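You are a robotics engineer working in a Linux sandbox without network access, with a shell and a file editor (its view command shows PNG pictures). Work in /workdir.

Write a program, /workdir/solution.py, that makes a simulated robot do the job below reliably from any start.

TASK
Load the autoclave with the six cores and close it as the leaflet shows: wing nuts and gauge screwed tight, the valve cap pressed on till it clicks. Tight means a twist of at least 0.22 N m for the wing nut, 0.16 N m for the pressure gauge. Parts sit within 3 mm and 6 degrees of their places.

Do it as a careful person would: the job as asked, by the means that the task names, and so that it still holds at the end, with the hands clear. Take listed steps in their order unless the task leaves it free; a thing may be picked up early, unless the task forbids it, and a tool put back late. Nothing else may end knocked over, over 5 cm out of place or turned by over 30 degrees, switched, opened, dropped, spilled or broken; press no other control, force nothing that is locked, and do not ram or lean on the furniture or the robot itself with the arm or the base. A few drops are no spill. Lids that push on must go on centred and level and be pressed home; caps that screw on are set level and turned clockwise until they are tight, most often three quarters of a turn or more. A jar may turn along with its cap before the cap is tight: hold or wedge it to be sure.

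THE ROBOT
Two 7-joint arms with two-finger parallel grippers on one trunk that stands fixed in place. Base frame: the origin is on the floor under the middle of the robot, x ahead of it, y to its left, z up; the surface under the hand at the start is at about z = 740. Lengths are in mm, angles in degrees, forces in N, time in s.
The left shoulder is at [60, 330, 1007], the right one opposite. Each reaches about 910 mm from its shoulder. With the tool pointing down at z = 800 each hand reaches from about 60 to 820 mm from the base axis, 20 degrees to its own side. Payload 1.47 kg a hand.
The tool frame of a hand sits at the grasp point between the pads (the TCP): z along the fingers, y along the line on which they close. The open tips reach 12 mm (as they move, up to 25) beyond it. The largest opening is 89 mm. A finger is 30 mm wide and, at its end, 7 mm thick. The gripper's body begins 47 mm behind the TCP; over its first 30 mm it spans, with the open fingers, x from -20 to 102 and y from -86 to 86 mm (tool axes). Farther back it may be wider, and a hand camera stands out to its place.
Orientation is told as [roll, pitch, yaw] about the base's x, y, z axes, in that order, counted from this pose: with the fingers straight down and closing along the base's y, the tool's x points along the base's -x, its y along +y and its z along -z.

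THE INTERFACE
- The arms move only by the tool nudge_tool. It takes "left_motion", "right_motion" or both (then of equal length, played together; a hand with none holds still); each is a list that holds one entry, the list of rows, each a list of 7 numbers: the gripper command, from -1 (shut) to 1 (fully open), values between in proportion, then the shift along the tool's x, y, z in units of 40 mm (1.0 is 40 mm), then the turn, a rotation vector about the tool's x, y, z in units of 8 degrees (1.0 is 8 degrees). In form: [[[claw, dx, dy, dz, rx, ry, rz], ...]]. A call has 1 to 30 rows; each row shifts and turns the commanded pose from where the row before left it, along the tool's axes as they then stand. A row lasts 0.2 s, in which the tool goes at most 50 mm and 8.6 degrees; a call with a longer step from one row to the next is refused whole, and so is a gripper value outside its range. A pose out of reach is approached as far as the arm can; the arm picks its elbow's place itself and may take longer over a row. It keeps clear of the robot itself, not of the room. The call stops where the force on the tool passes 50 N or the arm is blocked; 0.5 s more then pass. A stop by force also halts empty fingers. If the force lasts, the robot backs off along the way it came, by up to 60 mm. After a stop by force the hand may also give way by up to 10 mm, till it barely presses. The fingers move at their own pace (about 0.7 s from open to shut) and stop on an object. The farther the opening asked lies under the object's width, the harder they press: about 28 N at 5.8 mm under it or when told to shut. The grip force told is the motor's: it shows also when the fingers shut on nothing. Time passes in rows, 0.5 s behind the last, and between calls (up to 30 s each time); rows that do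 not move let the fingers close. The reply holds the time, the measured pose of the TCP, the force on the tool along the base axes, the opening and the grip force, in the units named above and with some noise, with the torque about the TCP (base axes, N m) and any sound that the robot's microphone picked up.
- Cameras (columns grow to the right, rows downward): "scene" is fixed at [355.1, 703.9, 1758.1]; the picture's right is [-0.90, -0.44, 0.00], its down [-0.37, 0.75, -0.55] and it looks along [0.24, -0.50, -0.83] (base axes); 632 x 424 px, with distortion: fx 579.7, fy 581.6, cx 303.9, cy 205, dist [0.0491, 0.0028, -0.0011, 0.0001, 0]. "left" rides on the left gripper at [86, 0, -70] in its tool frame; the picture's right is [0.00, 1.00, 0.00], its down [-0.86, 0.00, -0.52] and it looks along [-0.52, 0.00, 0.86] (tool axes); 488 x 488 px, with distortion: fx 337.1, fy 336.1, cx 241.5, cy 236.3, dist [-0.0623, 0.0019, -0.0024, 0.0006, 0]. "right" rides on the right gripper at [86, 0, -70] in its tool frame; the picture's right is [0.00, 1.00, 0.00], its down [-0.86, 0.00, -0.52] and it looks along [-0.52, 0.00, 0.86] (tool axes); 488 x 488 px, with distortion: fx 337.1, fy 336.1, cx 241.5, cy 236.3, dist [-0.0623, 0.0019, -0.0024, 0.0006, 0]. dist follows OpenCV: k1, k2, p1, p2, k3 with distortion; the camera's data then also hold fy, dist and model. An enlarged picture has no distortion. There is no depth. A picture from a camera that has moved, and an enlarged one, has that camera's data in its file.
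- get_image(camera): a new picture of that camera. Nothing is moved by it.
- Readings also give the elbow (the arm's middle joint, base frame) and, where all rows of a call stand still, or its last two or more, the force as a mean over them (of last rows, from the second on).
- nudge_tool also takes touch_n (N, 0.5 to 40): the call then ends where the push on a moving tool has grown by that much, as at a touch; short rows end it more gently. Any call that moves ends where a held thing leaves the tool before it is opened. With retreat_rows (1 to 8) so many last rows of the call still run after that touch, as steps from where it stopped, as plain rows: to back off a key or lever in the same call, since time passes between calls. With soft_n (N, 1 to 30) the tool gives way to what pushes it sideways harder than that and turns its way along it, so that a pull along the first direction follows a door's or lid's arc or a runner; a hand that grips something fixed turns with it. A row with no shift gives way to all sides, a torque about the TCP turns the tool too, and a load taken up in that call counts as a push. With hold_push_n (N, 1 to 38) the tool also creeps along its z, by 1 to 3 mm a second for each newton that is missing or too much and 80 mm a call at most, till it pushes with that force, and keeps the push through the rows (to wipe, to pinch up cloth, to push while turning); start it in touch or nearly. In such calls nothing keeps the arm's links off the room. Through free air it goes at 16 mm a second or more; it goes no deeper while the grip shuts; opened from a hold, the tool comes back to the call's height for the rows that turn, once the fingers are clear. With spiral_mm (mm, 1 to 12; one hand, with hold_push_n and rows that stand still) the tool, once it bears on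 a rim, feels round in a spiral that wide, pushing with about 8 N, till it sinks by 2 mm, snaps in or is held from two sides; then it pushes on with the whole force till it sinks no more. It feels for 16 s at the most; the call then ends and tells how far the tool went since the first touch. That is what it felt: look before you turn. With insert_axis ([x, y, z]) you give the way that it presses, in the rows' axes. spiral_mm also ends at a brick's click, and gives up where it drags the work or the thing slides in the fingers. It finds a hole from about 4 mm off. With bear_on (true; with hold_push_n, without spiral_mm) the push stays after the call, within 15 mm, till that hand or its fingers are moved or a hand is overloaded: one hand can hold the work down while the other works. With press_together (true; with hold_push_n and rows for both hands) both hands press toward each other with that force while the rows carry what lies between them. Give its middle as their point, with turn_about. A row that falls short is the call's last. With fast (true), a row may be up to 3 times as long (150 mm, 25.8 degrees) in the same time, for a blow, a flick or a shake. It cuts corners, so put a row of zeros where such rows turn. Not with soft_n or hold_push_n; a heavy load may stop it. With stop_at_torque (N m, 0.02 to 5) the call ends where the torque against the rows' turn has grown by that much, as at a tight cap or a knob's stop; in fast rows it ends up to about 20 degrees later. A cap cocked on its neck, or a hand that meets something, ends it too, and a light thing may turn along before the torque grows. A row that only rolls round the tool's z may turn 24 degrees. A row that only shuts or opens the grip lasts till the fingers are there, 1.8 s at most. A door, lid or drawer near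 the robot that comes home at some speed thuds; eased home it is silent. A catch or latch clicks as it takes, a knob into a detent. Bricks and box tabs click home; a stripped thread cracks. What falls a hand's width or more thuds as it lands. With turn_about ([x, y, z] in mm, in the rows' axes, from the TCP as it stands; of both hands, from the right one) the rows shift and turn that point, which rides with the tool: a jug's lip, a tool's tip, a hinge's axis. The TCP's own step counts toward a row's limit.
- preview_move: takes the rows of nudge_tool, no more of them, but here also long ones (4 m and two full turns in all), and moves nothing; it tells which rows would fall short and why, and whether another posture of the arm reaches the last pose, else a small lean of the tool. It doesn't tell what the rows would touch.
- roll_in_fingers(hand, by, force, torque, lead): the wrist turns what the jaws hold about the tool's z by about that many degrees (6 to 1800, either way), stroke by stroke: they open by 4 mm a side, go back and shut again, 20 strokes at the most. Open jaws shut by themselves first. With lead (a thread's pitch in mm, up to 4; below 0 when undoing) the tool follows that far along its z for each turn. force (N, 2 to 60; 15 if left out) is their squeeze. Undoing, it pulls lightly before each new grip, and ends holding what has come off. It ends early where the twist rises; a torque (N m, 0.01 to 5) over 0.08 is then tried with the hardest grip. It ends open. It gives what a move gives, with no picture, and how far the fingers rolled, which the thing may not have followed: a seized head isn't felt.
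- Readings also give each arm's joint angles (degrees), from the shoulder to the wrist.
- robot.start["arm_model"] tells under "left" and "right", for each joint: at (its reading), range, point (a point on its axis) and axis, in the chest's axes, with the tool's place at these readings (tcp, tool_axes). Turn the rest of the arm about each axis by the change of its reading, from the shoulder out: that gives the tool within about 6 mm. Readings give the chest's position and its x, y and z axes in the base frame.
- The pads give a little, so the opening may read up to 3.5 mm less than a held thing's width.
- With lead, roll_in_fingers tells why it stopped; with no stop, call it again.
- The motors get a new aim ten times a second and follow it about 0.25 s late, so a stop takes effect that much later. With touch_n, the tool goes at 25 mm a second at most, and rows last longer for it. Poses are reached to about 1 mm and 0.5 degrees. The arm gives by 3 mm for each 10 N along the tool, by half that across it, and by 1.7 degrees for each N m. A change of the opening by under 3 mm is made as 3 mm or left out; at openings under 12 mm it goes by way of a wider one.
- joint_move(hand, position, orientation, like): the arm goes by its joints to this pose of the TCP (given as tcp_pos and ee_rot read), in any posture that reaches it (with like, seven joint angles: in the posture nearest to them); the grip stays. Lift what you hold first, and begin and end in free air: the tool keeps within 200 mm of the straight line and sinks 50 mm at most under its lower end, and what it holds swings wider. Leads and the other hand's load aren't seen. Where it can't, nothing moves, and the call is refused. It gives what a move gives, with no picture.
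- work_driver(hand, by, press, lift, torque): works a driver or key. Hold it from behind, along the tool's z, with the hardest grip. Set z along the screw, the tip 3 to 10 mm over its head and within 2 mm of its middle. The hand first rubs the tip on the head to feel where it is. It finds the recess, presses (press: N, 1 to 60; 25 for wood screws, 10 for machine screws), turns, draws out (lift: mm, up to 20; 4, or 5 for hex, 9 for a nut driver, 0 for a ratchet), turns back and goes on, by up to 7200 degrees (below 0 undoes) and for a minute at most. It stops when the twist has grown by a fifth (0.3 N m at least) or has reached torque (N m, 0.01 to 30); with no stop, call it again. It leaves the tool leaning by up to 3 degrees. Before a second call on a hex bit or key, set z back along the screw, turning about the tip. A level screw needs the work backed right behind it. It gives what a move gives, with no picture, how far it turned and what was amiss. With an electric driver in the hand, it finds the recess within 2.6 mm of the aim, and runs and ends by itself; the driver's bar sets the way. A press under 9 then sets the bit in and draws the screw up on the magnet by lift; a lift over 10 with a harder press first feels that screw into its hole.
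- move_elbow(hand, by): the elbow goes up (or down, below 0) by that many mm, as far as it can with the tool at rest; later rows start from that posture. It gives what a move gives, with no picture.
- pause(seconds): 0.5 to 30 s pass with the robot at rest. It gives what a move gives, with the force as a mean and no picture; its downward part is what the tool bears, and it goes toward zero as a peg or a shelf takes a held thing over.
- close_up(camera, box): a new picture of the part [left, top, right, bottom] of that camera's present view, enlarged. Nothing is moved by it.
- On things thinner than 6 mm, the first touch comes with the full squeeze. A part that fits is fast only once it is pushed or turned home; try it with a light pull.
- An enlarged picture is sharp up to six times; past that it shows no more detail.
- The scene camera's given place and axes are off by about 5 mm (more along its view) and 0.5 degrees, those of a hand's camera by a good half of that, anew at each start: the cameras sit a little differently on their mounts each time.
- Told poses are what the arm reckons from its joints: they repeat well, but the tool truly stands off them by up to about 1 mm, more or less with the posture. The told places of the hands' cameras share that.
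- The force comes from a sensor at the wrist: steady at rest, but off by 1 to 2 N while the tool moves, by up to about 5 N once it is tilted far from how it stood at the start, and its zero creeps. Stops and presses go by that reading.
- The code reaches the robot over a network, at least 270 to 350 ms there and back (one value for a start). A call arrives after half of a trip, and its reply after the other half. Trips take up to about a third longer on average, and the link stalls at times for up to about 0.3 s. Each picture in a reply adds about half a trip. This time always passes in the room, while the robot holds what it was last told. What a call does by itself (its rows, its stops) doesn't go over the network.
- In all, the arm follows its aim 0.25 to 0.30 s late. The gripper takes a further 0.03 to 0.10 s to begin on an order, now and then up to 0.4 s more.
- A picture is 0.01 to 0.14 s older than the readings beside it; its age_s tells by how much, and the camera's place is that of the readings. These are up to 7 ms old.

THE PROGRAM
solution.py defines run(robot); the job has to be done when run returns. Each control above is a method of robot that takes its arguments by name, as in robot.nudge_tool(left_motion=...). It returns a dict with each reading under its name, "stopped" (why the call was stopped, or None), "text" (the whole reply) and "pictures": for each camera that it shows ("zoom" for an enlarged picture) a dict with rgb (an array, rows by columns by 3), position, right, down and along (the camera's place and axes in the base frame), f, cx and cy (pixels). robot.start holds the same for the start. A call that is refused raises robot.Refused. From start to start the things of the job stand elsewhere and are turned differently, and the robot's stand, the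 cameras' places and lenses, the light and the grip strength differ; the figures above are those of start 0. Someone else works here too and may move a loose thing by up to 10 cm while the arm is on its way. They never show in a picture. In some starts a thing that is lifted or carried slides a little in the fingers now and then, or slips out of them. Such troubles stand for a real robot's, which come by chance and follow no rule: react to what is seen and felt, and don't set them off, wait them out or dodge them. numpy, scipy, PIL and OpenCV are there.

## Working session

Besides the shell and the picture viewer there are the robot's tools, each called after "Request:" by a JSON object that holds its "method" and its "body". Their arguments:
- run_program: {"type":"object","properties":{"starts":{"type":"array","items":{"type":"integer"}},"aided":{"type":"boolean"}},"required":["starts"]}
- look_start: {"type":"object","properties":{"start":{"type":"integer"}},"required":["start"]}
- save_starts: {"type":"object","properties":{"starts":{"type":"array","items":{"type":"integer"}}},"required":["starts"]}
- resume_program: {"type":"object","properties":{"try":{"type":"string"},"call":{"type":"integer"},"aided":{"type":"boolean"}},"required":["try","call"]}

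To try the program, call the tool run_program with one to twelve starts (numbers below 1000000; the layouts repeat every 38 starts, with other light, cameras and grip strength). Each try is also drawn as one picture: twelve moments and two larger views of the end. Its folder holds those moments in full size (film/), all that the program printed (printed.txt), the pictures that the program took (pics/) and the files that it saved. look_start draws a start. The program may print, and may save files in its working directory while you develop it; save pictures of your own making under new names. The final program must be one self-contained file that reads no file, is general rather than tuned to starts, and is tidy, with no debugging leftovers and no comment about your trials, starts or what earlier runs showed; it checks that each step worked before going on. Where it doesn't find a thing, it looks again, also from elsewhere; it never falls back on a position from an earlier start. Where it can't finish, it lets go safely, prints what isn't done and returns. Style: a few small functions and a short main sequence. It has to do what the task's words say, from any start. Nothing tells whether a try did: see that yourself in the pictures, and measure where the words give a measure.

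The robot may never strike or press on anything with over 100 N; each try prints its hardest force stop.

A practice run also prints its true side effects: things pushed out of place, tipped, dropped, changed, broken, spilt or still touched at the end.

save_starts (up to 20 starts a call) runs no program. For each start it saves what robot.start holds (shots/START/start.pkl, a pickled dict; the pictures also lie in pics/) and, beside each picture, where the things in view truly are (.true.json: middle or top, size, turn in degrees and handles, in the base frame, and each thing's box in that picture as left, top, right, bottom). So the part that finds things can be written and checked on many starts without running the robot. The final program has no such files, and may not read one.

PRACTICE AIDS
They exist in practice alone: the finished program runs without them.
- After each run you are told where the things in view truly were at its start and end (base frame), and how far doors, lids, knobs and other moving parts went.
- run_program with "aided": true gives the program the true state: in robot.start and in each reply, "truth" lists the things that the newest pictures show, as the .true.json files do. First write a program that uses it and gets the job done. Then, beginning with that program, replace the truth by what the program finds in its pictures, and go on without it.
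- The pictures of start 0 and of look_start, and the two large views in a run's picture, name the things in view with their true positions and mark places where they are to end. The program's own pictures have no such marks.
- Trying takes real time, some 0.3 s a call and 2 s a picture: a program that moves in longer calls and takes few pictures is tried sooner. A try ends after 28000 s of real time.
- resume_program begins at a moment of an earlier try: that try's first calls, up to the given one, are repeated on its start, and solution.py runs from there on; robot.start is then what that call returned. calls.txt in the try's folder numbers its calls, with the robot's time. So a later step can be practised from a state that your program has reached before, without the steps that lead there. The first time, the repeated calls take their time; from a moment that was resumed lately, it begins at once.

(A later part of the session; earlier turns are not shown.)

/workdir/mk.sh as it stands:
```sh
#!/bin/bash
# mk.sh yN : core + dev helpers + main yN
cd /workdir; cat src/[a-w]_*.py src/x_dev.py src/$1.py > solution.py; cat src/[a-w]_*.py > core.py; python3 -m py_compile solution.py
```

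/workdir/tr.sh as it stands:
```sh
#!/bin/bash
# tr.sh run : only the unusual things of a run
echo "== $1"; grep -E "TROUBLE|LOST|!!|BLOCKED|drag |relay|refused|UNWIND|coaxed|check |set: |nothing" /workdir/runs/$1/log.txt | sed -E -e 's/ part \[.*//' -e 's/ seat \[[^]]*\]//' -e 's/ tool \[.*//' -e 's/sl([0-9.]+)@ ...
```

```bash
cd /workdir; for s in 3 9; do echo == $s; grep -E "  fit|shove |plan|TROUBLE|PUT|set:|!!" runs/049_start$s/log.txt | cut -c1-150; done
```

```text
== 3
  82   fit [454.5 94.1 747.0 sl89.8@-52 hx38.2] 0.89
  88   fit [454.6 93.9 747.4 sl89.8@-52 hx38.2] 0.92
  88 plan wing nut left cost 0.34 of 98 relay [555.0 325.0 748.0 sl90.0@139 hx-130.6] tool [461.4 85.4 766.1 sl179.8@-52 hx38.2] in part [0.0 -18.7 11
  98    !! stopped in row 1 (left hand): the held thing left the tool; the commanded pose is now the measured one
  99 TROUBLE the hand's move was cut short
 108   fit [416.1 7.8 747.3 sl89.7@-129 hx-39.0] 0.86
 117   fit [416.0 9.2 747.9 sl90.0@-128 hx-38.4] 0.78
 117 plan wing nut right cost 3.66 of 196 relay [525.0 -440.0 740.0 sl0.0@0 hx0.0] tool [402.1 -8.4 767.5 sl180.0@-128 hx-128.4] in part [0.0 19.6 22.
 136   set: rise -3.0 gap 0.0 part [524.8 -440.1 743.4 sl26.6@-120 hx-30.3] goal [525.0 -440.0 743.4 sl27.0@-120 hx-30.0] right [527.6 -432.6 772.4 sl
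 146   fit [525.5 -439.0 740.4 sl0.5@171 hx152.3] 0.86
 146 plan wing nut right cost 0.0 of 74 direct tool [520.4 -448.7 770.4 sl180.0@0 hx62.3] in part [0.0 11.0 30.0 sl180.0@0 hx-90.0]
 165   set: rise -3.0 gap 0.1 part [525.7 -441.1 740.1 sl0.0@180 hx-150.2] goal [525.0 -440.0 740.0 sl0.0@67 hx-150.0] right [531.2 -450.5 770.3 sl178
 169 PUT 0 [ 525.   -440.    750.95]
 176   fit [525.2 -441.0 740.3 sl0.2@-43 hx30.0] 0.78
 182   fit [525.0 -441.0 740.5 sl0.3@-27 hx30.1] 0.77
 182 plan wing nut right cost 0.22 of 74 relay [555.0 325.0 740.0 sl0.0@0 hx0.0] tool [528.5 -447.0 770.5 sl180.0@0 hx-59.9] in part [-0.0 -7.0 30.0 s
 199   set: rise -3.0 gap 0.6 part [555.1 324.6 743.9 sl27.1@-120 hx150.0] goal [555.0 325.0 743.4 sl27.0@-120 hx150.0] right [550.8 318.6 774.3 sl153
 211   fit [555.1 323.2 739.2 sl0.4@140 hx152.6] 0.87
 211 plan wing nut right cost 0.44 of 88 relay [525.0 -440.0 740.0 sl0.0@0 hx0.0] tool [555.8 324.6 772.8 sl148.0@63 hx62.6] in part [0.0 -1.6 33.6 sl
 231   set: rise -3.0 gap -0.9 part [524.4 -438.6 742.5 sl27.1@-90 hx0.3] goal [525.0 -440.0 743.4 sl27.0@-90 hx-0.0] right [524.4 -454.9 771.5 sl175.
 241   fit [524.3 -437.2 740.4 sl0.2@-151 hx-0.2] 0.85
 241 plan wing nut right cost 0.0 of 74 relay [525.0 -440.0 740.0 sl0.0@0 hx0.0] tool [524.3 -426.2 770.4 sl180.0@0 hx-90.2] in part [0.0 11.0 30.0 sl
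 260   set: rise -3.0 gap 0.4 part [525.1 -441.0 740.4 sl0.2@-63 hx-149.9] goal [525.0 -440.0 740.0 sl0.0@67 hx-150.0] right [530.3 -450.5 770.1 sl179
 271   fit [525.0 -441.2 740.5 sl0.2@-37 hx29.4] 0.8
 271 plan wing nut right cost 0.22 of 74 relay [555.0 325.0 740.0 sl0.0@0 hx0.0] tool [528.5 -447.3 770.5 sl180.0@0 hx-60.6] in part [0.0 -7.0 30.0 sl
 287   set: rise -3.0 gap 0.1 part [554.8 324.5 743.5 sl26.9@-119 hx150.1] goal [555.0 325.0 743.4 sl27.0@-120 hx150.0] right [551.1 318.9 774.3 sl153
 299   fit [556.4 326.3 739.6 sl0.4@139 hx149.9] 0.87
 299 plan wing nut left cost -0.0 of 87 relay [555.0 325.0 740.0 sl0.0@0 hx0.0] tool [550.9 316.8 769.6 sl180.0@0 hx59.9] in part [0.0 11.0 30.0 sl180
 316   set: rise -3.0 gap -0.4 part [556.1 324.4 739.5 sl0.2@134 hx-149.9] goal [555.0 325.0 740.0 sl0.0@67 hx-150.0] left [560.3 316.2 769.1 sl179.8@
 320 PUT 120 None
 328   fit [384.0 -300.0 748.6 sl90.1@159 hx-111.1] 0.84
 334   fit [384.0 -299.9 748.1 sl90.1@159 hx-111.3] 0.86
 334 plan wing nut right cost 2.1 of 68 relay [525.0 -440.0 740.0 sl0.0@0 hx0.0] tool [364.4 -292.3 769.4 sl144.9@-21 hx-21.3] in part [-0.0 -21.4 20.
 352   set: rise -3.0 gap 0.2 part [525.4 -438.8 743.6 sl26.8@90 hx0.2] goal [525.0 -440.0 743.4 sl27.0@90 hx-0.0] right [526.3 -449.3 771.7 sl151.9@9
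 362   fit [524.8 -441.5 740.5 sl0.2@-145 hx3.9] 0.81
 362 plan wing nut right cost -0.0 of 74 direct tool [524.1 -430.5 770.5 sl180.0@0 hx-86.1] in part [-0.0 11.0 30.0 sl180.0@0 hx-90.0]
 380   set: rise -3.0 gap 0.3 part [524.6 -439.5 740.3 sl0.2@39 hx-0.1] goal [525.0 -440.0 740.0 sl0.0@66 hx-0.0] right [524.8 -427.8 770.1 sl179.4@-1
 384 PUT 0 [ 525.   -440.    750.95]
 390   fit [525.2 -439.7 740.5 sl0.3@-134 hx0.0] 0.85
== 9
  82   fit [399.9 -349.2 748.2 sl89.7@-46 hx44.2] 0.79
  88   fit [399.8 -349.5 748.8 sl89.8@-46 hx44.2] 0.78
  88 plan wing nut right cost 1.13 of 58 relay [540.0 175.0 740.0 sl0.0@0 hx0.0] tool [414.4 -364.4 769.4 sl145.2@134 hx-45.8] in part [0.0 20.6 20.9 
 106   set: rise -2.8 gap 0.3 part [541.0 174.2 743.6 sl27.3@120 hx-149.9] goal [540.0 175.0 743.4 sl27.0@120 hx-150.0] right [545.7 166.5 771.9 sl152
 118   fit [541.1 173.6 740.2 sl0.1@-58 hx30.6] 0.86
 118 plan wing nut left cost 0.0 of 129 relay [510.0 -155.0 740.0 sl0.0@0 hx0.0] tool [535.5 183.0 770.2 sl180.0@0 hx-59.4] in part [-0.0 11.0 30.0 sl
 136   set: rise -3.0 gap 1.3 part [510.5 -154.6 741.3 sl0.2@56 hx-0.0] goal [510.0 -155.0 740.0 sl0.0@-40 hx0.0] left [511.1 -143.6 770.6 sl179.3@-58
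 149   fit [510.8 -153.8 741.2 sl0.6@-177 hx-2.0] 0.85
 149 plan wing nut left cost 0.0 of 94 relay [510.0 -155.0 740.0 sl0.0@0 hx0.0] tool [511.2 -142.8 771.2 sl180.0@0 hx-92.0] in part [0.0 11.0 30.0 sl1
 167   set: rise -3.0 gap 0.6 part [510.0 -154.7 740.6 sl0.2@0 hx0.4] goal [510.0 -155.0 740.0 sl0.0@-40 hx0.0] left [510.1 -144.4 771.3 sl179.4@-135 
 180   fit [509.5 -155.0 740.6 sl0.5@175 hx0.1] 0.85
 180 plan wing nut left cost -0.0 of 93 relay [525.0 430.0 740.0 sl0.0@0 hx0.0] tool [509.4 -144.0 770.6 sl180.0@0 hx-89.9] in part [0.0 11.0 30.0 sl1
 201   set: rise -3.0 gap 1.1 part [526.0 429.6 741.1 sl0.3@-160 hx-150.3] goal [525.0 430.0 740.0 sl0.0@-39 hx-150.0] left [530.5 422.0 773.3 sl179.6
 212   fit [525.3 429.3 740.1 sl0.1@-96 hx29.9] 0.85
 212 plan wing nut left cost 0.0 of 73 relay [525.0 430.0 740.0 sl0.0@0 hx0.0] tool [519.8 438.8 770.1 sl180.0@0 hx-60.1] in part [0.0 11.0 30.0 sl180
 232   set: rise -3.0 gap 0.1 part [525.5 429.2 740.2 sl0.4@-15 hx-150.4] goal [525.0 430.0 740.0 sl0.0@-39 hx-150.0] left [530.4 422.1 769.7 sl179.1@
 236 PUT 180 None
 245   fit [279.9 -260.1 748.6 sl89.7@-43 hx47.2] 0.9
 251   fit [279.7 -260.3 748.8 sl89.8@-43 hx47.1] 0.85
 251 plan wing nut right cost 1.27 of 70 relay [525.0 -455.0 740.0 sl0.0@0 hx0.0] tool [295.0 -274.5 770.7 sl145.2@137 hx-42.9] in part [-0.0 21.8 20.
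 269   set: rise -3.0 gap 0.9 part [525.3 -454.9 744.2 sl27.0@-91 hx-0.1] goal [525.0 -455.0 743.4 sl27.0@-90 hx0.0] right [525.0 -444.8 772.7 sl151.8
 279   fit [525.4 -451.5 741.3 sl0.2@-119 hx0.0] 0.89
 279 plan wing nut right cost 0.0 of 74 direct tool [525.4 -440.5 771.3 sl180.0@0 hx-90.0] in part [-0.0 11.0 30.0 sl180.0@0 hx-90.0]
 297   set: rise -3.0 gap 1.0 part [524.8 -454.5 741.1 sl0.1@81 hx-0.1] goal [525.0 -455.0 740.0 sl0.0@-40 hx0.0] right [524.4 -442.3 771.3 sl179.6@-6
 301 PUT 0 [ 525.   -455.    750.95]
 307   fit [524.7 -454.1 741.2 sl0.2@-113 hx-179.1] 0.88
 313   fit [524.6 -454.1 740.9 sl0.2@-123 hx-179.2] 0.9
 313 plan wing nut right cost -0.0 of 74 relay [540.0 175.0 740.0 sl0.0@0 hx0.0] tool [524.8 -465.0 770.9 sl180.0@0 hx90.8] in part [0.0 11.0 30.0 sl1
 331   set: rise -3.0 gap 0.8 part [540.8 175.0 740.8 sl0.4@98 hx-150.1] goal [540.0 175.0 740.0 sl0.0@-39 hx-150.0] right [546.3 166.1 771.3 sl179.6@
 343   fit [540.4 175.8 740.1 sl0.1@-26 hx30.8] 0.87
 343 plan wing nut left cost 0.0 of 128 relay [510.0 -155.0 740.0 sl0.0@0 hx0.0] tool [534.7 185.2 770.1 sl180.0@0 hx-59.2] in part [0.0 11.0 30.0 sl1
 360   set: rise -3.0 gap -0.1 part [510.3 -154.5 739.9 sl0.1@131 hx-0.1] goal [510.0 -155.0 740.0 sl0.0@-40 hx0.0] left [510.5 -143.9 769.9 sl179.1@-
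 373   fit [510.3 -155.2 740.7 sl0.5@174 hx-0.7] 0.87
 373 plan wing nut left cost 0.0 of 93 relay [510.0 -155.0 740.0 sl0.0@0 hx0.0] tool [510.4 -144.2 770.7 sl180.0@0 hx-90.7] in part [0.0 11.0 30.0 sl1
 393   set: rise -3.0 gap 0.6 part [509.6 -154.8 740.7 sl0.4@65 hx0.2] goal [510.0 -155.0 740.0 sl0.0@-40 hx0.0] left [510.0 -144.2 770.5 sl179.5@-112
 406   fit [508.9 -154.7 740.7 sl0.5@178 hx-0.2] 0.85
 406 plan wing nut left cost -0.0 of 93 relay [525.0 430.0 740.0 sl0.0@0 hx0.0] tool [509.0 -143.7 770.7 sl180.0@0 hx-90.2] in part [-0.0 11.0 30.0 sl
 416 TROUBLE the jaws have missed the wing nut
 430   fit [641.7 -324.8 748.3 sl89.9@25 hx114.5] 0.8
 436   fit [641.6 -324.9 748.8 sl90.0@25 hx114.5] 0.8
 436 plan wing nut right cost 0.9 of 124 relay [525.0 -455.0 740.0 sl0.0@0 hx0.0] tool [661.7 -315.7 768.8 sl160.0@-155 hx24.5] in part [0.0 20.1 22.1
 454   set: rise -3.0 gap 0.5 part [525.4 -456.2 743.9 sl26.8@59 hx149.6] goal [525.0 -455.0 743.4 sl27.0@60 hx150.0] right [520.8 -463.7 772.3 sl136.
 466   fit [523.3 -459.4 740.6 sl0.3@151 hx149.2] 0.87
 466 plan wing nut right cost 0.0 of 74 direct tool [517.6 -468.9 770.6 sl180.0@0 hx59.2] in part [0.0 11.0 30.0 sl180.0@0 hx-90.0]
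 485   set: rise -3.0 gap 0.7 part [525.3 -454.9 740.7 sl0.1@-40 hx-0.1] goal [525.0 -455.0 740.0 sl0.0@-40 hx0.0] right [525.0 -444.2 771.1 sl179.3@-
 489 PUT 0 [ 525.   -455.    750.95]
 495   fit [525.5 -455.6 740.9 sl0.2@-95 hx-0.2] 0.91
```

```bash
cd /workdir; ./mk.sh y9
```

```text
(no output)
```

Request:
{"method": "run_program", "body": {"starts": [1,6,13,38,41,42,45,49,50,56,57,85]}}

```text
start 1: the program ran to its end; ended at 3593 s after 1538 calls; force stops 0; side effects: none; picture: runs/050_start1/film.png
truly, at the start (base frame, mm): lower carrier middle [513.0, -72.0, 779.0], turned -64.0 degrees; core shelf middle [790.0, 388.0, 754.0], turned 73.0 degrees; concrete core middle [724.0, 297.0, 752.0], turned 102.0 degrees; concrete core middle [475.0, 164.0, 752.0], turned -15.0 degrees; concrete core middle [591.0, 285.0, 752.0], turned 55.0 degrees; concrete core middle [582.0, 144.0, 752.0], turned 179.0 degrees; concrete core middle [772.0, -18.0, 752.0], turned -72.0 degrees; concrete core middle [667.0, 85.0, 752.0], turned -161.0 degrees; red seal middle [747.0, 186.0, 744.0], turned 82.0 degrees; autoclave lid middle [810.0, -171.0, 760.0], turned -160.0 degrees; thick washer middle [467.0, -190.0, 757.0], turned -82.0 degrees; thick washer middle [474.0, -239.0, 757.0], turned -82.0 degrees; thick washer middle [481.0, -289.0, 757.0], turned -82.0 degrees; thick washer middle [488.0, -338.0, 757.0], turned -82.0 degrees; wing nut middle [501.0, 108.0, 748.0], turned 121.0 degrees; wing nut middle [595.0, -240.0, 748.0], turned -99.0 degrees
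truly, at the end (base frame, mm): lower carrier middle [648.0, -41.0, 799.0], turned 30.0 degrees; core shelf middle [648.0, -41.0, 808.0], turned 29.0 degrees; concrete core middle [634.0, -16.0, 810.0], turned 43.0 degrees; concrete core middle [675.0, -40.0, 776.0], turned -45.0 degrees; concrete core middle [633.0, -65.0, 810.0], turned 91.0 degrees; concrete core middle [634.0, -16.0, 776.0], turned -57.0 degrees; concrete core middle [634.0, -66.0, 776.0], turned 141.0 degrees; red seal middle [647.0, -39.0, 844.0], turned 94.0 degrees; autoclave lid middle [648.0, -40.0, 868.0], turned -90.0 degrees; thick washer middle [601.0, 7.0, 856.0], turned -146.0 degrees; thick washer middle [602.0, -87.0, 856.0], turned 40.0 degrees; thick washer middle [694.0, 7.0, 856.0], turned -145.0 degrees; thick washer middle [694.0, -87.0, 856.0], turned 180.0 degrees; wing nut middle [601.0, -87.0, 870.0], turned 30.0 degrees; wing nut middle [601.0, 7.0, 870.0], turned 85.0 degrees; wing nut middle [695.0, -87.0, 870.0], turned 164.0 degrees
The autoclave is loaded and closed.

start 6: the program ran to its end; ended at 3879 s after 1695 calls; force stops 0; side effects: none; picture: runs/050_start6/film.png
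truly, at the start (base frame, mm): lower carrier middle [652.0, 170.0, 779.0], turned 163.0 degrees; core shelf middle [451.0, 35.0, 754.0], turned -55.0 degrees; concrete core middle [484.0, 147.0, 752.0], turned 72.0 degrees; concrete core middle [536.0, 251.0, 752.0], turned -20.0 degrees; concrete core middle [425.0, 175.0, 752.0], turned -101.0 degrees; concrete core middle [800.0, 79.0, 752.0], turned 149.0 degrees; concrete core middle [777.0, 16.0, 752.0], turned 67.0 degrees; concrete core middle [438.0, 278.0, 752.0], turned 142.0 degrees; red seal middle [677.0, 333.0, 744.0], turned 151.0 degrees; autoclave lid middle [721.0, -256.0, 760.0], turned 16.0 degrees; thick washer middle [450.0, -198.0, 757.0], turned -76.0 degrees; thick washer middle [462.0, -247.0, 757.0], turned -76.0 degrees; thick washer middle [474.0, -295.0, 757.0], turned -76.0 degrees; thick washer middle [486.0, -344.0, 757.0], turned -76.0 degrees; wing nut middle [404.0, -224.0, 748.0], turned 84.0 degrees; wing nut middle [394.0, -416.0, 748.0], turned -58.0 degrees
truly, at the end (base frame, mm): lower carrier middle [598.0, -38.0, 799.0], turned -91.0 degrees; core shelf middle [599.0, -39.0, 808.0], turned -90.0 degrees; concrete core middle [627.0, -39.0, 776.0], turned 25.0 degrees; concrete core middle [626.0, -38.0, 810.0], turned -49.0 degrees; concrete core middle [585.0, -13.0, 776.0], turned 166.0 degrees; concrete core middle [583.0, -62.0, 776.0], turned -175.0 degrees; concrete core middle [585.0, -63.0, 810.0], turned -17.0 degrees; concrete core middle [585.0, -14.0, 810.0], turned 99.0 degrees; red seal middle [597.0, -41.0, 844.0], turned -40.0 degrees; autoclave lid middle [597.0, -40.0, 868.0], turned -90.0 degrees; thick washer middle [644.0, 7.0, 856.0], turned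 -40.0 degrees; thick washer middle [644.0, -87.0, 856.0], turned 169.0 degrees; thick washer middle [550.0, 6.0, 856.0], turned 70.0 degrees; thick washer middle [552.0, -88.0, 856.0], turned -150.0 degrees; wing nut middle [551.0, 7.0, 870.0], turned -88.0 degrees; wing nut middle [551.0, -87.0, 870.0], turned -53.0 degrees
The autoclave is loaded and closed.

start 13: the program ran to its end; ended at 3810 s after 1683 calls; force stops 0; side effects: none; picture: runs/050_start13/film.png
truly, at the start (base frame, mm): lower carrier middle [420.0, -36.0, 779.0], turned 26.0 degrees; core shelf middle [608.0, 176.0, 754.0], turned 98.0 degrees; concrete core middle [506.0, 245.0, 752.0], turned -43.0 degrees; concrete core middle [521.0, 322.0, 752.0], turned 34.0 degrees; concrete core middle [599.0, 328.0, 752.0], turned -81.0 degrees; concrete core middle [496.0, 184.0, 752.0], turned 92.0 degrees; concrete core middle [454.0, 286.0, 752.0], turned 10.0 degrees; concrete core middle [455.0, 111.0, 752.0], turned 42.0 degrees; red seal middle [748.0, 207.0, 744.0], turned -10.0 degrees; autoclave lid middle [755.0, -247.0, 760.0], turned 2.0 degrees; thick washer middle [460.0, -219.0, 757.0], turned -85.0 degrees; thick washer middle [465.0, -269.0, 757.0], turned -85.0 degrees; thick washer middle [469.0, -319.0, 757.0], turned -85.0 degrees; thick washer middle [474.0, -368.0, 757.0], turned -85.0 degrees; wing nut middle [537.0, -166.0, 748.0], turned 53.0 degrees; wing nut middle [526.0, -434.0, 748.0], turned -176.0 degrees
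truly, at the end (base frame, mm): lower carrier middle [598.0, -41.0, 799.0], turned 150.0 degrees; core shelf middle [598.0, -42.0, 808.0], turned 150.0 degrees; concrete core middle [626.0, -41.0, 810.0], turned -81.0 degrees; concrete core middle [583.0, -66.0, 810.0], turned -109.0 degrees; concrete core middle [584.0, -66.0, 776.0], turned 59.0 degrees; concrete core middle [584.0, -17.0, 776.0], turned -12.0 degrees; concrete core middle [582.0, -17.0, 810.0], turned -37.0 degrees; concrete core middle [627.0, -41.0, 776.0], turned -62.0 degrees; red seal middle [598.0, -41.0, 844.0], turned -141.0 degrees; autoclave lid middle [597.0, -40.0, 868.0], turned -90.0 degrees; thick washer middle [644.0, -87.0, 856.0], turned -114.0 degrees; thick washer middle [644.0, 7.0, 856.0], turned -76.0 degrees; thick washer middle [552.0, -88.0, 856.0], turned -145.0 degrees; thick washer middle [550.0, 6.0, 856.0], turned 33.0 degrees; wing nut middle [645.0, 7.0, 870.0], turned -59.0 degrees; wing nut middle [551.0, 7.0, 870.0], turned 50.0 degrees
The autoclave is loaded and closed.

start 38: the program ran to its end; ended at 2984 s after 1329 calls; force stops 0; side effects: none; picture: runs/050_start38/film.png
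truly, at the start (base frame, mm): lower carrier middle [702.0, 234.0, 779.0], turned 91.0 degrees; core shelf middle [563.0, 230.0, 754.0], turned -80.0 degrees; concrete core middle [428.0, 194.0, 752.0], turned -5.0 degrees; concrete core middle [394.0, 127.0, 752.0], turned 60.0 degrees; concrete core middle [764.0, 63.0, 752.0], turned -125.0 degrees; concrete core middle [496.0, 324.0, 752.0], turned 135.0 degrees; concrete core middle [356.0, 270.0, 752.0], turned 90.0 degrees; concrete core middle [487.0, 398.0, 752.0], turned -171.0 degrees; red seal middle [672.0, 415.0, 744.0], turned -92.0 degrees; autoclave lid middle [734.0, -139.0, 760.0], turned 88.0 degrees; thick washer middle [435.0, -113.0, 757.0], turned -98.0 degrees; thick washer middle [428.0, -163.0, 757.0], turned -98.0 degrees; thick washer middle [421.0, -212.0, 757.0], turned -98.0 degrees; thick washer middle [413.0, -262.0, 757.0], turned -98.0 degrees; wing nut middle [382.0, 57.0, 748.0], turned 174.0 degrees; wing nut middle [426.0, -48.0, 748.0], turned 67.0 degrees
truly, at the end (base frame, mm): lower carrier middle [550.0, 59.0, 799.0], turned -91.0 degrees; core shelf middle [549.0, 59.0, 808.0], turned -89.0 degrees; concrete core middle [579.0, 58.0, 776.0], turned 143.0 degrees; concrete core middle [536.0, 83.0, 776.0], turned 66.0 degrees; concrete core middle [577.0, 60.0, 810.0], turned -78.0 degrees; concrete core middle [535.0, 35.0, 810.0], turned 167.0 degrees; concrete core middle [535.0, 82.0, 810.0], turned -68.0 degrees; concrete core middle [536.0, 36.0, 776.0], turned -27.0 degrees; red seal middle [548.0, 61.0, 844.0], turned -128.0 degrees; autoclave lid middle [548.0, 60.0, 868.0], turned -90.0 degrees; thick washer middle [595.0, 107.0, 856.0], turned 158.0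 degrees; thick washer middle [595.0, 13.0, 856.0], turned 151.0 degrees; thick washer middle [501.0, 14.0, 856.0], turned 180.0 degrees; thick washer middle [502.0, 107.0, 856.0], turned -53.0 degrees; wing nut middle [501.0, 107.0, 870.0], turned -41.0 degrees; wing nut middle [595.0, 13.0, 870.0], turned -21.0 degrees
The autoclave is loaded and closed.

start 41: the program ran to its end; ended at 3723 s after 1608 calls; force stops 0; side effects: none; picture: runs/050_start41/film.png
truly, at the start (base frame, mm): lower carrier middle [746.0, 103.0, 779.0], turned -67.0 degrees; core shelf middle [510.0, 213.0, 754.0], turned -30.0 degrees; concrete core middle [405.0, 314.0, 752.0], turned 107.0 degrees; concrete core middle [523.0, 481.0, 752.0], turned 154.0 degrees; concrete core middle [403.0, 120.0, 752.0], turned -94.0 degrees; concrete core middle [653.0, 393.0, 752.0], turned -37.0 degrees; concrete core middle [535.0, 422.0, 752.0], turned -136.0 degrees; concrete core middle [472.0, 346.0, 752.0], turned -171.0 degrees; red seal middle [666.0, 253.0, 744.0], turned -171.0 degrees; autoclave lid middle [604.0, -215.0, 760.0], turned 178.0 degrees; thick washer middle [433.0, -194.0, 757.0], turned -100.0 degrees; thick washer middle [424.0, -243.0, 757.0], turned -100.0 degrees; thick washer middle [416.0, -292.0, 757.0], turned -100.0 degrees; thick washer middle [407.0, -341.0, 757.0], turned -100.0 degrees; wing nut middle [461.0, 86.0, 748.0], turned 38.0 degrees; wing nut middle [493.0, 31.0, 748.0], turned 131.0 degrees
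truly, at the end (base frame, mm): lower carrier middle [598.0, 11.0, 799.0], turned 148.0 degrees; core shelf middle [598.0, 11.0, 808.0], turned -87.0 degrees; concrete core middle [626.0, 12.0, 810.0], turned -18.0 degrees; concrete core middle [582.0, 35.0, 810.0], turned 79.0 degrees; concrete core middle [582.0, -12.0, 776.0], turned -56.0 degrees; concrete core middle [626.0, 9.0, 776.0], turned -77.0 degrees; concrete core middle [586.0, 37.0, 776.0], turned -125.0 degrees; concrete core middle [586.0, -15.0, 810.0], turned -45.0 degrees; red seal middle [597.0, 10.0, 844.0], turned 68.0 degrees; autoclave lid middle [597.0, 10.0, 868.0], turned -90.0 degrees; thick washer middle [550.0, 56.0, 856.0], turned 149.0 degrees; thick washer middle [644.0, 57.0, 856.0], turned 42.0 degrees; thick washer middle [552.0, -38.0, 856.0], turned 169.0 degrees; thick washer middle [644.0, -37.0, 856.0], turned -167.0 degrees; wing nut middle [645.0, 57.0, 870.0], turned -145.0 degrees; wing nut middle [645.0, -37.0, 870.0], turned -168.0 degrees
The autoclave is loaded and closed.

start 42: the program ran to its end; ended at 3190 s after 1418 calls; force stops 0; side effects: none; picture: runs/050_start42/film.png
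truly, at the start (base frame, mm): lower carrier middle [734.0, 130.0, 779.0], turned 94.0 degrees; core shelf middle [437.0, -22.0, 754.0], turned -176.0 degrees; concrete core middle [631.0, 469.0, 752.0], turned 84.0 degrees; concrete core middle [517.0, 169.0, 752.0], turned -22.0 degrees; concrete core middle [570.0, 371.0, 752.0], turned -156.0 degrees; concrete core middle [461.0, 332.0, 752.0], turned -83.0 degrees; concrete core middle [398.0, 169.0, 752.0], turned -60.0 degrees; concrete core middle [733.0, 215.0, 752.0], turned -30.0 degrees; red seal middle [712.0, 323.0, 744.0], turned -100.0 degrees; autoclave lid middle [668.0, -238.0, 760.0], turned -86.0 degrees; thick washer middle [434.0, -145.0, 757.0], turned -92.0 degrees; thick washer middle [432.0, -194.0, 757.0], turned -92.0 degrees; thick washer middle [430.0, -244.0, 757.0], turned -92.0 degrees; thick washer middle [428.0, -294.0, 757.0], turned -92.0 degrees; wing nut middle [625.0, -113.0, 748.0], turned 47.0 degrees; wing nut middle [501.0, -375.0, 748.0], turned 129.0 degrees
truly, at the end (base frame, mm): lower carrier middle [597.0, 10.0, 799.0], turned -90.0 degrees; core shelf middle [598.0, 10.0, 808.0], turned -90.0 degrees; concrete core middle [584.0, -14.0, 776.0], turned 16.0 degrees; concrete core middle [625.0, 10.0, 810.0], turned -54.0 degrees; concrete core middle [583.0, 34.0, 776.0], turned 101.0 degrees; concrete core middle [583.0, -15.0, 810.0], turned -28.0 degrees; concrete core middle [626.0, 10.0, 776.0], turned -89.0 degrees; concrete core middle [583.0, 34.0, 810.0], turned -107.0 degrees; red seal middle [598.0, 10.0, 844.0], turned -79.0 degrees; autoclave lid middle [598.0, 11.0, 868.0], turned -90.0 degrees; thick washer middle [552.0, -37.0, 856.0],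 turned 80.0 degrees; thick washer middle [644.0, 57.0, 856.0], turned -101.0 degrees; thick washer middle [645.0, -36.0, 856.0], turned 149.0 degrees; wing nut middle [551.0, -37.0, 870.0], turned -179.0 degrees; wing nut middle [645.0, 57.0, 870.0], turned 161.0 degrees; wing nut middle [645.0, -37.0, 869.0], turned 50.0 degrees
The autoclave is loaded and closed.

start 45: the program ran to its end; ended at 3104 s after 1409 calls; force stops 0; side effects: none; picture: runs/050_start45/film.png
truly, at the start (base frame, mm): lower carrier middle [615.0, 101.0, 779.0], turned 125.0 degrees; core shelf middle [415.0, 121.0, 754.0], turned 0.0 degrees; concrete core middle [357.0, 328.0, 752.0], turned 113.0 degrees; concrete core middle [366.0, -27.0, 752.0], turned -26.0 degrees; concrete core middle [724.0, -22.0, 752.0], turned -98.0 degrees; concrete core middle [511.0, 209.0, 752.0], turned -94.0 degrees; concrete core middle [737.0, 140.0, 752.0], turned 23.0 degrees; concrete core middle [577.0, 248.0, 752.0], turned 90.0 degrees; red seal middle [694.0, 325.0, 744.0], turned -94.0 degrees; autoclave lid middle [596.0, -253.0, 760.0], turned -12.0 degrees; thick washer middle [358.0, -189.0, 757.0], turned -88.0 degrees; thick washer middle [360.0, -239.0, 757.0], turned -88.0 degrees; thick washer middle [362.0, -289.0, 757.0], turned -88.0 degrees; thick washer middle [364.0, -339.0, 757.0], turned -88.0 degrees; wing nut middle [434.0, -64.0, 748.0], turned -107.0 degrees; wing nut middle [629.0, -502.0, 748.0], turned -177.0 degrees
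truly, at the end (base frame, mm): lower carrier middle [549.0, -41.0, 799.0], turned 150.0 degrees; core shelf middle [550.0, -41.0, 808.0], turned 30.0 degrees; concrete core middle [535.0, -18.0, 776.0], turned 11.0 degrees; concrete core middle [577.0, -41.0, 810.0], turned -63.0 degrees; concrete core middle [536.0, -65.0, 810.0], turned -173.0 degrees; concrete core middle [536.0, -66.0, 776.0], turned -77.0 degrees; concrete core middle [578.0, -41.0, 776.0], turned 31.0 degrees; concrete core middle [535.0, -17.0, 810.0], turned 10.0 degrees; red seal middle [548.0, -39.0, 844.0], turned 139.0 degrees; autoclave lid middle [548.0, -40.0, 868.0], turned -90.0 degrees; thick washer middle [594.0, 7.0, 856.0], turned 54.0 degrees; thick washer middle [501.0, 7.0, 856.0], turned 30.0 degrees; thick washer middle [595.0, -86.0, 856.0], turned -11.0 degrees; thick washer middle [502.0, -87.0, 856.0], turned 116.0 degrees; wing nut middle [595.0, -87.0, 869.0], turned 73.0 degrees; wing nut middle [595.0, 7.0, 869.0], turned 54.0 degrees
The autoclave is loaded and closed.

start 49: the program ran to its end; ended at 2966 s after 1301 calls; force stops 0; side effects: none; picture: runs/050_start49/film.png
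truly, at the start (base frame, mm): lower carrier middle [773.0, 127.0, 779.0], turned 45.0 degrees; core shelf middle [571.0, 102.0, 754.0], turned 72.0 degrees; concrete core middle [508.0, 9.0, 752.0], turned -20.0 degrees; concrete core middle [453.0, 188.0, 752.0], turned -66.0 degrees; concrete core middle [446.0, 22.0, 752.0], turned -115.0 degrees; concrete core middle [669.0, 117.0, 752.0], turned 1.0 degrees; concrete core middle [638.0, 256.0, 752.0], turned -144.0 degrees; concrete core middle [553.0, 285.0, 752.0], turned 139.0 degrees; red seal middle [767.0, 320.0, 744.0], turned -81.0 degrees; autoclave lid middle [836.0, -158.0, 760.0], turned -4.0 degrees; thick washer middle [500.0, -264.0, 757.0], turned -81.0 degrees; thick washer middle [508.0, -314.0, 757.0], turned -81.0 degrees; thick washer middle [516.0, -363.0, 757.0], turned -81.0 degrees; thick washer middle [524.0, -412.0, 757.0], turned -81.0 degrees; wing nut middle [715.0, -350.0, 748.0], turned 170.0 degrees; wing nut middle [425.0, -233.0, 748.0], turned 70.0 degrees
truly, at the end (base frame, mm): lower carrier middle [648.0, -40.0, 799.0], turned 29.0 degrees; core shelf middle [649.0, -40.0, 808.0], turned 31.0 degrees; concrete core middle [635.0, -17.0, 810.0], turned 81.0 degrees; concrete core middle [676.0, -41.0, 776.0], turned -108.0 degrees; concrete core middle [677.0, -40.0, 810.0], turned -147.0 degrees; concrete core middle [635.0, -15.0, 776.0], turned 79.0 degrees; concrete core middle [634.0, -64.0, 776.0], turned 73.0 degrees; concrete core middle [636.0, -65.0, 810.0], turned -83.0 degrees; red seal middle [648.0, -40.0, 844.0], turned -28.0 degrees; autoclave lid middle [648.0, -40.0, 868.0], turned -90.0 degrees; thick washer middle [601.0, 7.0, 856.0], turned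 -96.0 degrees; thick washer middle [601.0, -87.0, 856.0], turned 45.0 degrees; thick washer middle [694.0, 7.0, 856.0], turned -109.0 degrees; thick washer middle [695.0, -87.0, 856.0], turned 134.0 degrees; wing nut middle [601.0, -87.0, 870.0], turned 140.0 degrees; wing nut middle [695.0, -87.0, 870.0], turned 117.0 degrees
The autoclave is loaded and closed.

start 50: the program ran to its end; ended at 3200 s after 1436 calls; force stops 0; side effects: none; picture: runs/050_start50/film.png
truly, at the start (base frame, mm): lower carrier middle [656.0, 174.0, 779.0], turned -7.0 degrees; core shelf middle [477.0, 250.0, 754.0], turned 116.0 degrees; concrete core middle [500.0, 381.0, 752.0], turned 27.0 degrees; concrete core middle [485.0, 145.0, 752.0], turned -154.0 degrees; concrete core middle [414.0, 94.0, 752.0], turned -132.0 degrees; concrete core middle [429.0, 422.0, 752.0], turned -124.0 degrees; concrete core middle [735.0, 18.0, 752.0], turned -101.0 degrees; concrete core middle [367.0, 286.0, 752.0], turned -55.0 degrees; red seal middle [647.0, 376.0, 744.0], turned 95.0 degrees; autoclave lid middle [713.0, -170.0, 760.0], turned 69.0 degrees; thick washer middle [375.0, -143.0, 757.0], turned -98.0 degrees; thick washer middle [368.0, -193.0, 757.0], turned -98.0 degrees; thick washer middle [361.0, -242.0, 757.0], turned -98.0 degrees; thick washer middle [354.0, -292.0, 757.0], turned -98.0 degrees; wing nut middle [655.0, 63.0, 748.0], turned 30.0 degrees; wing nut middle [582.0, -177.0, 748.0], turned 77.0 degrees
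truly, at the end (base frame, mm): lower carrier middle [549.0, 10.0, 799.0], turned 149.0 degrees; core shelf middle [549.0, 9.0, 808.0], turned -92.0 degrees; concrete core middle [576.0, 9.0, 810.0], turned -7.0 degrees; concrete core middle [535.0, -15.0, 776.0], turned -9.0 degrees; concrete core middle [577.0, 9.0, 776.0], turned -57.0 degrees; concrete core middle [536.0, 35.0, 776.0], turned 146.0 degrees; concrete core middle [533.0, -15.0, 810.0], turned -52.0 degrees; concrete core middle [536.0, 35.0, 810.0], turned 143.0 degrees; red seal middle [549.0, 10.0, 844.0], turned -31.0 degrees; autoclave lid middle [548.0, 10.0, 868.0], turned -90.0 degrees; thick washer middle [502.0, -37.0, 856.0], turned -54.0 degrees; thick washer middle [595.0, -37.0, 856.0], turned 71.0 degrees; thick washer middle [594.0, 57.0, 856.0], turned -42.0 degrees; thick washer middle [501.0, 57.0, 856.0], turned 18.0 degrees; wing nut middle [501.0, 57.0, 870.0], turned 119.0 degrees; wing nut middle [595.0, 57.0, 870.0], turned -153.0 degrees
The autoclave is loaded and closed.

start 56: the program ran to its end; ended at 4057 s after 1815 calls; force stops 0; side effects: none; picture: runs/050_start56/film.png
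truly, at the start (base frame, mm): lower carrier middle [744.0, 271.0, 779.0], turned 16.0 degrees; core shelf middle [578.0, 346.0, 754.0], turned -128.0 degrees; concrete core middle [471.0, 136.0, 752.0], turned -179.0 degrees; concrete core middle [504.0, 236.0, 752.0], turned 90.0 degrees; concrete core middle [667.0, 522.0, 752.0], turned 25.0 degrees; concrete core middle [533.0, 469.0, 752.0], turned -147.0 degrees; concrete core middle [741.0, 538.0, 752.0], turned 153.0 degrees; concrete core middle [459.0, 470.0, 752.0], turned -105.0 degrees; red seal middle [750.0, 425.0, 744.0], turned -91.0 degrees; autoclave lid middle [753.0, -138.0, 760.0], turned 83.0 degrees; thick washer middle [536.0, -31.0, 757.0], turned -82.0 degrees; thick washer middle [543.0, -80.0, 757.0], turned -82.0 degrees; thick washer middle [550.0, -130.0, 757.0], turned -82.0 degrees; thick washer middle [557.0, -179.0, 757.0], turned -82.0 degrees; wing nut middle [451.0, -54.0, 748.0], turned 76.0 degrees; wing nut middle [791.0, -314.0, 748.0], turned -35.0 degrees
truly, at the end (base frame, mm): lower carrier middle [649.0, 111.0, 799.0], turned 30.0 degrees; core shelf middle [649.0, 111.0, 808.0], turned 30.0 degrees; concrete core middle [634.0, 136.0, 776.0], turned 37.0 degrees; concrete core middle [634.0, 87.0, 776.0], turned -119.0 degrees; concrete core middle [676.0, 110.0, 776.0], turned -7.0 degrees; concrete core middle [634.0, 136.0, 810.0], turned 172.0 degrees; concrete core middle [634.0, 87.0, 810.0], turned 12.0 degrees; concrete core middle [677.0, 111.0, 810.0], turned 106.0 degrees; red seal middle [648.0, 110.0, 844.0], turned -65.0 degrees; autoclave lid middle [648.0, 110.0, 868.0], turned -90.0 degrees; thick washer middle [602.0, 62.0, 856.0], turned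 -137.0 degrees; thick washer middle [694.0, 157.0, 856.0], turned -99.0 degrees; thick washer middle [600.0, 156.0, 856.0], turned -147.0 degrees; thick washer middle [694.0, 63.0, 856.0], turned 73.0 degrees; wing nut middle [695.0, 157.0, 870.0], turned -48.0 degrees; wing nut middle [601.0, 63.0, 870.0], turned 50.0 degrees
The autoclave is loaded and closed.

start 57: the program ran to its end; ended at 3482 s after 1564 calls; force stops 0; side effects: none; picture: runs/050_start57/film.png
truly, at the start (base frame, mm): lower carrier middle [521.0, 232.0, 779.0], turned -91.0 degrees; core shelf middle [525.0, 425.0, 754.0], turned -180.0 degrees; concrete core middle [621.0, 208.0, 752.0], turned 20.0 degrees; concrete core middle [670.0, 271.0, 752.0], turned 147.0 degrees; concrete core middle [511.0, -74.0, 752.0], turned -101.0 degrees; concrete core middle [647.0, 335.0, 752.0], turned -92.0 degrees; concrete core middle [457.0, 117.0, 752.0], turned -38.0 degrees; concrete core middle [575.0, 84.0, 752.0], turned -102.0 degrees; red seal middle [746.0, 405.0, 744.0], turned -174.0 degrees; autoclave lid middle [678.0, -235.0, 760.0], turned 65.0 degrees; thick washer middle [495.0, -215.0, 757.0], turned -90.0 degrees; thick washer middle [495.0, -265.0, 757.0], turned -90.0 degrees; thick washer middle [495.0, -315.0, 757.0], turned -90.0 degrees; thick washer middle [495.0, -365.0, 757.0], turned -90.0 degrees; wing nut middle [552.0, -328.0, 756.0], turned 93.0 degrees; wing nut middle [430.0, -302.0, 748.0], turned 160.0 degrees
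truly, at the end (base frame, mm): lower carrier middle [649.0, -41.0, 799.0], turned 29.0 degrees; core shelf middle [650.0, -40.0, 808.0], turned 150.0 degrees; concrete core middle [678.0, -42.0, 776.0], turned -17.0 degrees; concrete core middle [636.0, -65.0, 810.0], turned -73.0 degrees; concrete core middle [677.0, -40.0, 810.0], turned -54.0 degrees; concrete core middle [636.0, -15.0, 810.0], turned -173.0 degrees; concrete core middle [635.0, -17.0, 776.0], turned 50.0 degrees; concrete core middle [636.0, -65.0, 776.0], turned -76.0 degrees; red seal middle [648.0, -40.0, 844.0], turned -163.0 degrees; autoclave lid middle [648.0, -40.0, 868.0], turned -90.0 degrees; thick washer middle [601.0, -88.0, 856.0], turned 122.0 degrees; thick washer middle [694.0, 7.0, 856.0], turned -124.0 degrees; thick washer middle [601.0, 6.0, 856.0], turned 109.0 degrees; thick washer middle [695.0, -86.0, 856.0], turned 147.0 degrees; wing nut middle [695.0, 7.0, 869.0], turned 20.0 degrees; wing nut middle [695.0, -87.0, 869.0], turned 52.0 degrees
The autoclave is loaded and closed.

start 85: the program ran to its end; ended at 1819 s after 959 calls; force stops 0; side effects: none; picture: runs/050_start85/film.png
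truly, at the start (base frame, mm): lower carrier middle [436.0, 203.0, 779.0], turned 179.0 degrees; core shelf middle [321.0, -5.0, 754.0], turned 164.0 degrees; concrete core middle [584.0, 223.0, 752.0], turned 48.0 degrees; concrete core middle [446.0, 351.0, 752.0], turned -87.0 degrees; concrete core middle [288.0, 115.0, 752.0], turned -85.0 degrees; concrete core middle [467.0, 298.0, 752.0], turned 38.0 degrees; concrete core middle [326.0, 346.0, 752.0], turned -58.0 degrees; concrete core middle [343.0, 117.0, 752.0], turned 100.0 degrees; red seal middle [627.0, 332.0, 744.0], turned 176.0 degrees; autoclave lid middle [640.0, -187.0, 760.0], turned -72.0 degrees; thick washer middle [345.0, -165.0, 757.0], turned -90.0 degrees; thick washer middle [345.0, -215.0, 757.0], turned -90.0 degrees; thick washer middle [345.0, -265.0, 757.0], turned -90.0 degrees; thick washer middle [345.0, -315.0, 757.0], turned -90.0 degrees; wing nut middle [288.0, -267.0, 748.0], turned 47.0 degrees; wing nut middle [444.0, -293.0, 748.0], turned 98.0 degrees
truly, at the end (base frame, mm): lower carrier middle [497.0, 10.0, 799.0], turned -90.0 degrees; core shelf middle [498.0, 9.0, 808.0], turned -84.0 degrees; concrete core middle [525.0, 12.0, 810.0], turned 19.0 degrees; concrete core middle [484.0, 33.0, 776.0], turned -76.0 degrees; concrete core middle [482.0, 31.0, 812.0], turned -64.0 degrees; concrete core middle [531.0, 202.0, 752.0], turned 42.0 degrees; concrete core middle [526.0, 9.0, 776.0], turned 102.0 degrees; concrete core middle [484.0, -14.0, 776.0], turned 141.0 degrees; red seal middle [627.0, 332.0, 744.0], turned 176.0 degrees; autoclave lid middle [640.0, -187.0, 760.0], turned -72.0 degrees; thick washer middle [345.0, -165.0, 757.0], turned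 -90.0 degrees; thick washer middle [345.0, -215.0, 757.0], turned -90.0 degrees; thick washer middle [345.0, -265.0, 757.0], turned -90.0 degrees; thick washer middle [345.0, -315.0, 757.0], turned -90.0 degrees; wing nut middle [288.0, -267.0, 748.0], turned 47.0 degrees; wing nut middle [444.0, -293.0, 748.0], turned 98.0 degrees
Not done: loading the cores; seal, lid and washers; wing nuts; gauge; valve cap (the core does not go down).
```

```bash
cd /workdir; ./tr.sh 050 150 | grep -v UNWIND | head -150
```

```text
== 050grep: /workdir/runs/050/log.txt: No such file or directory
```

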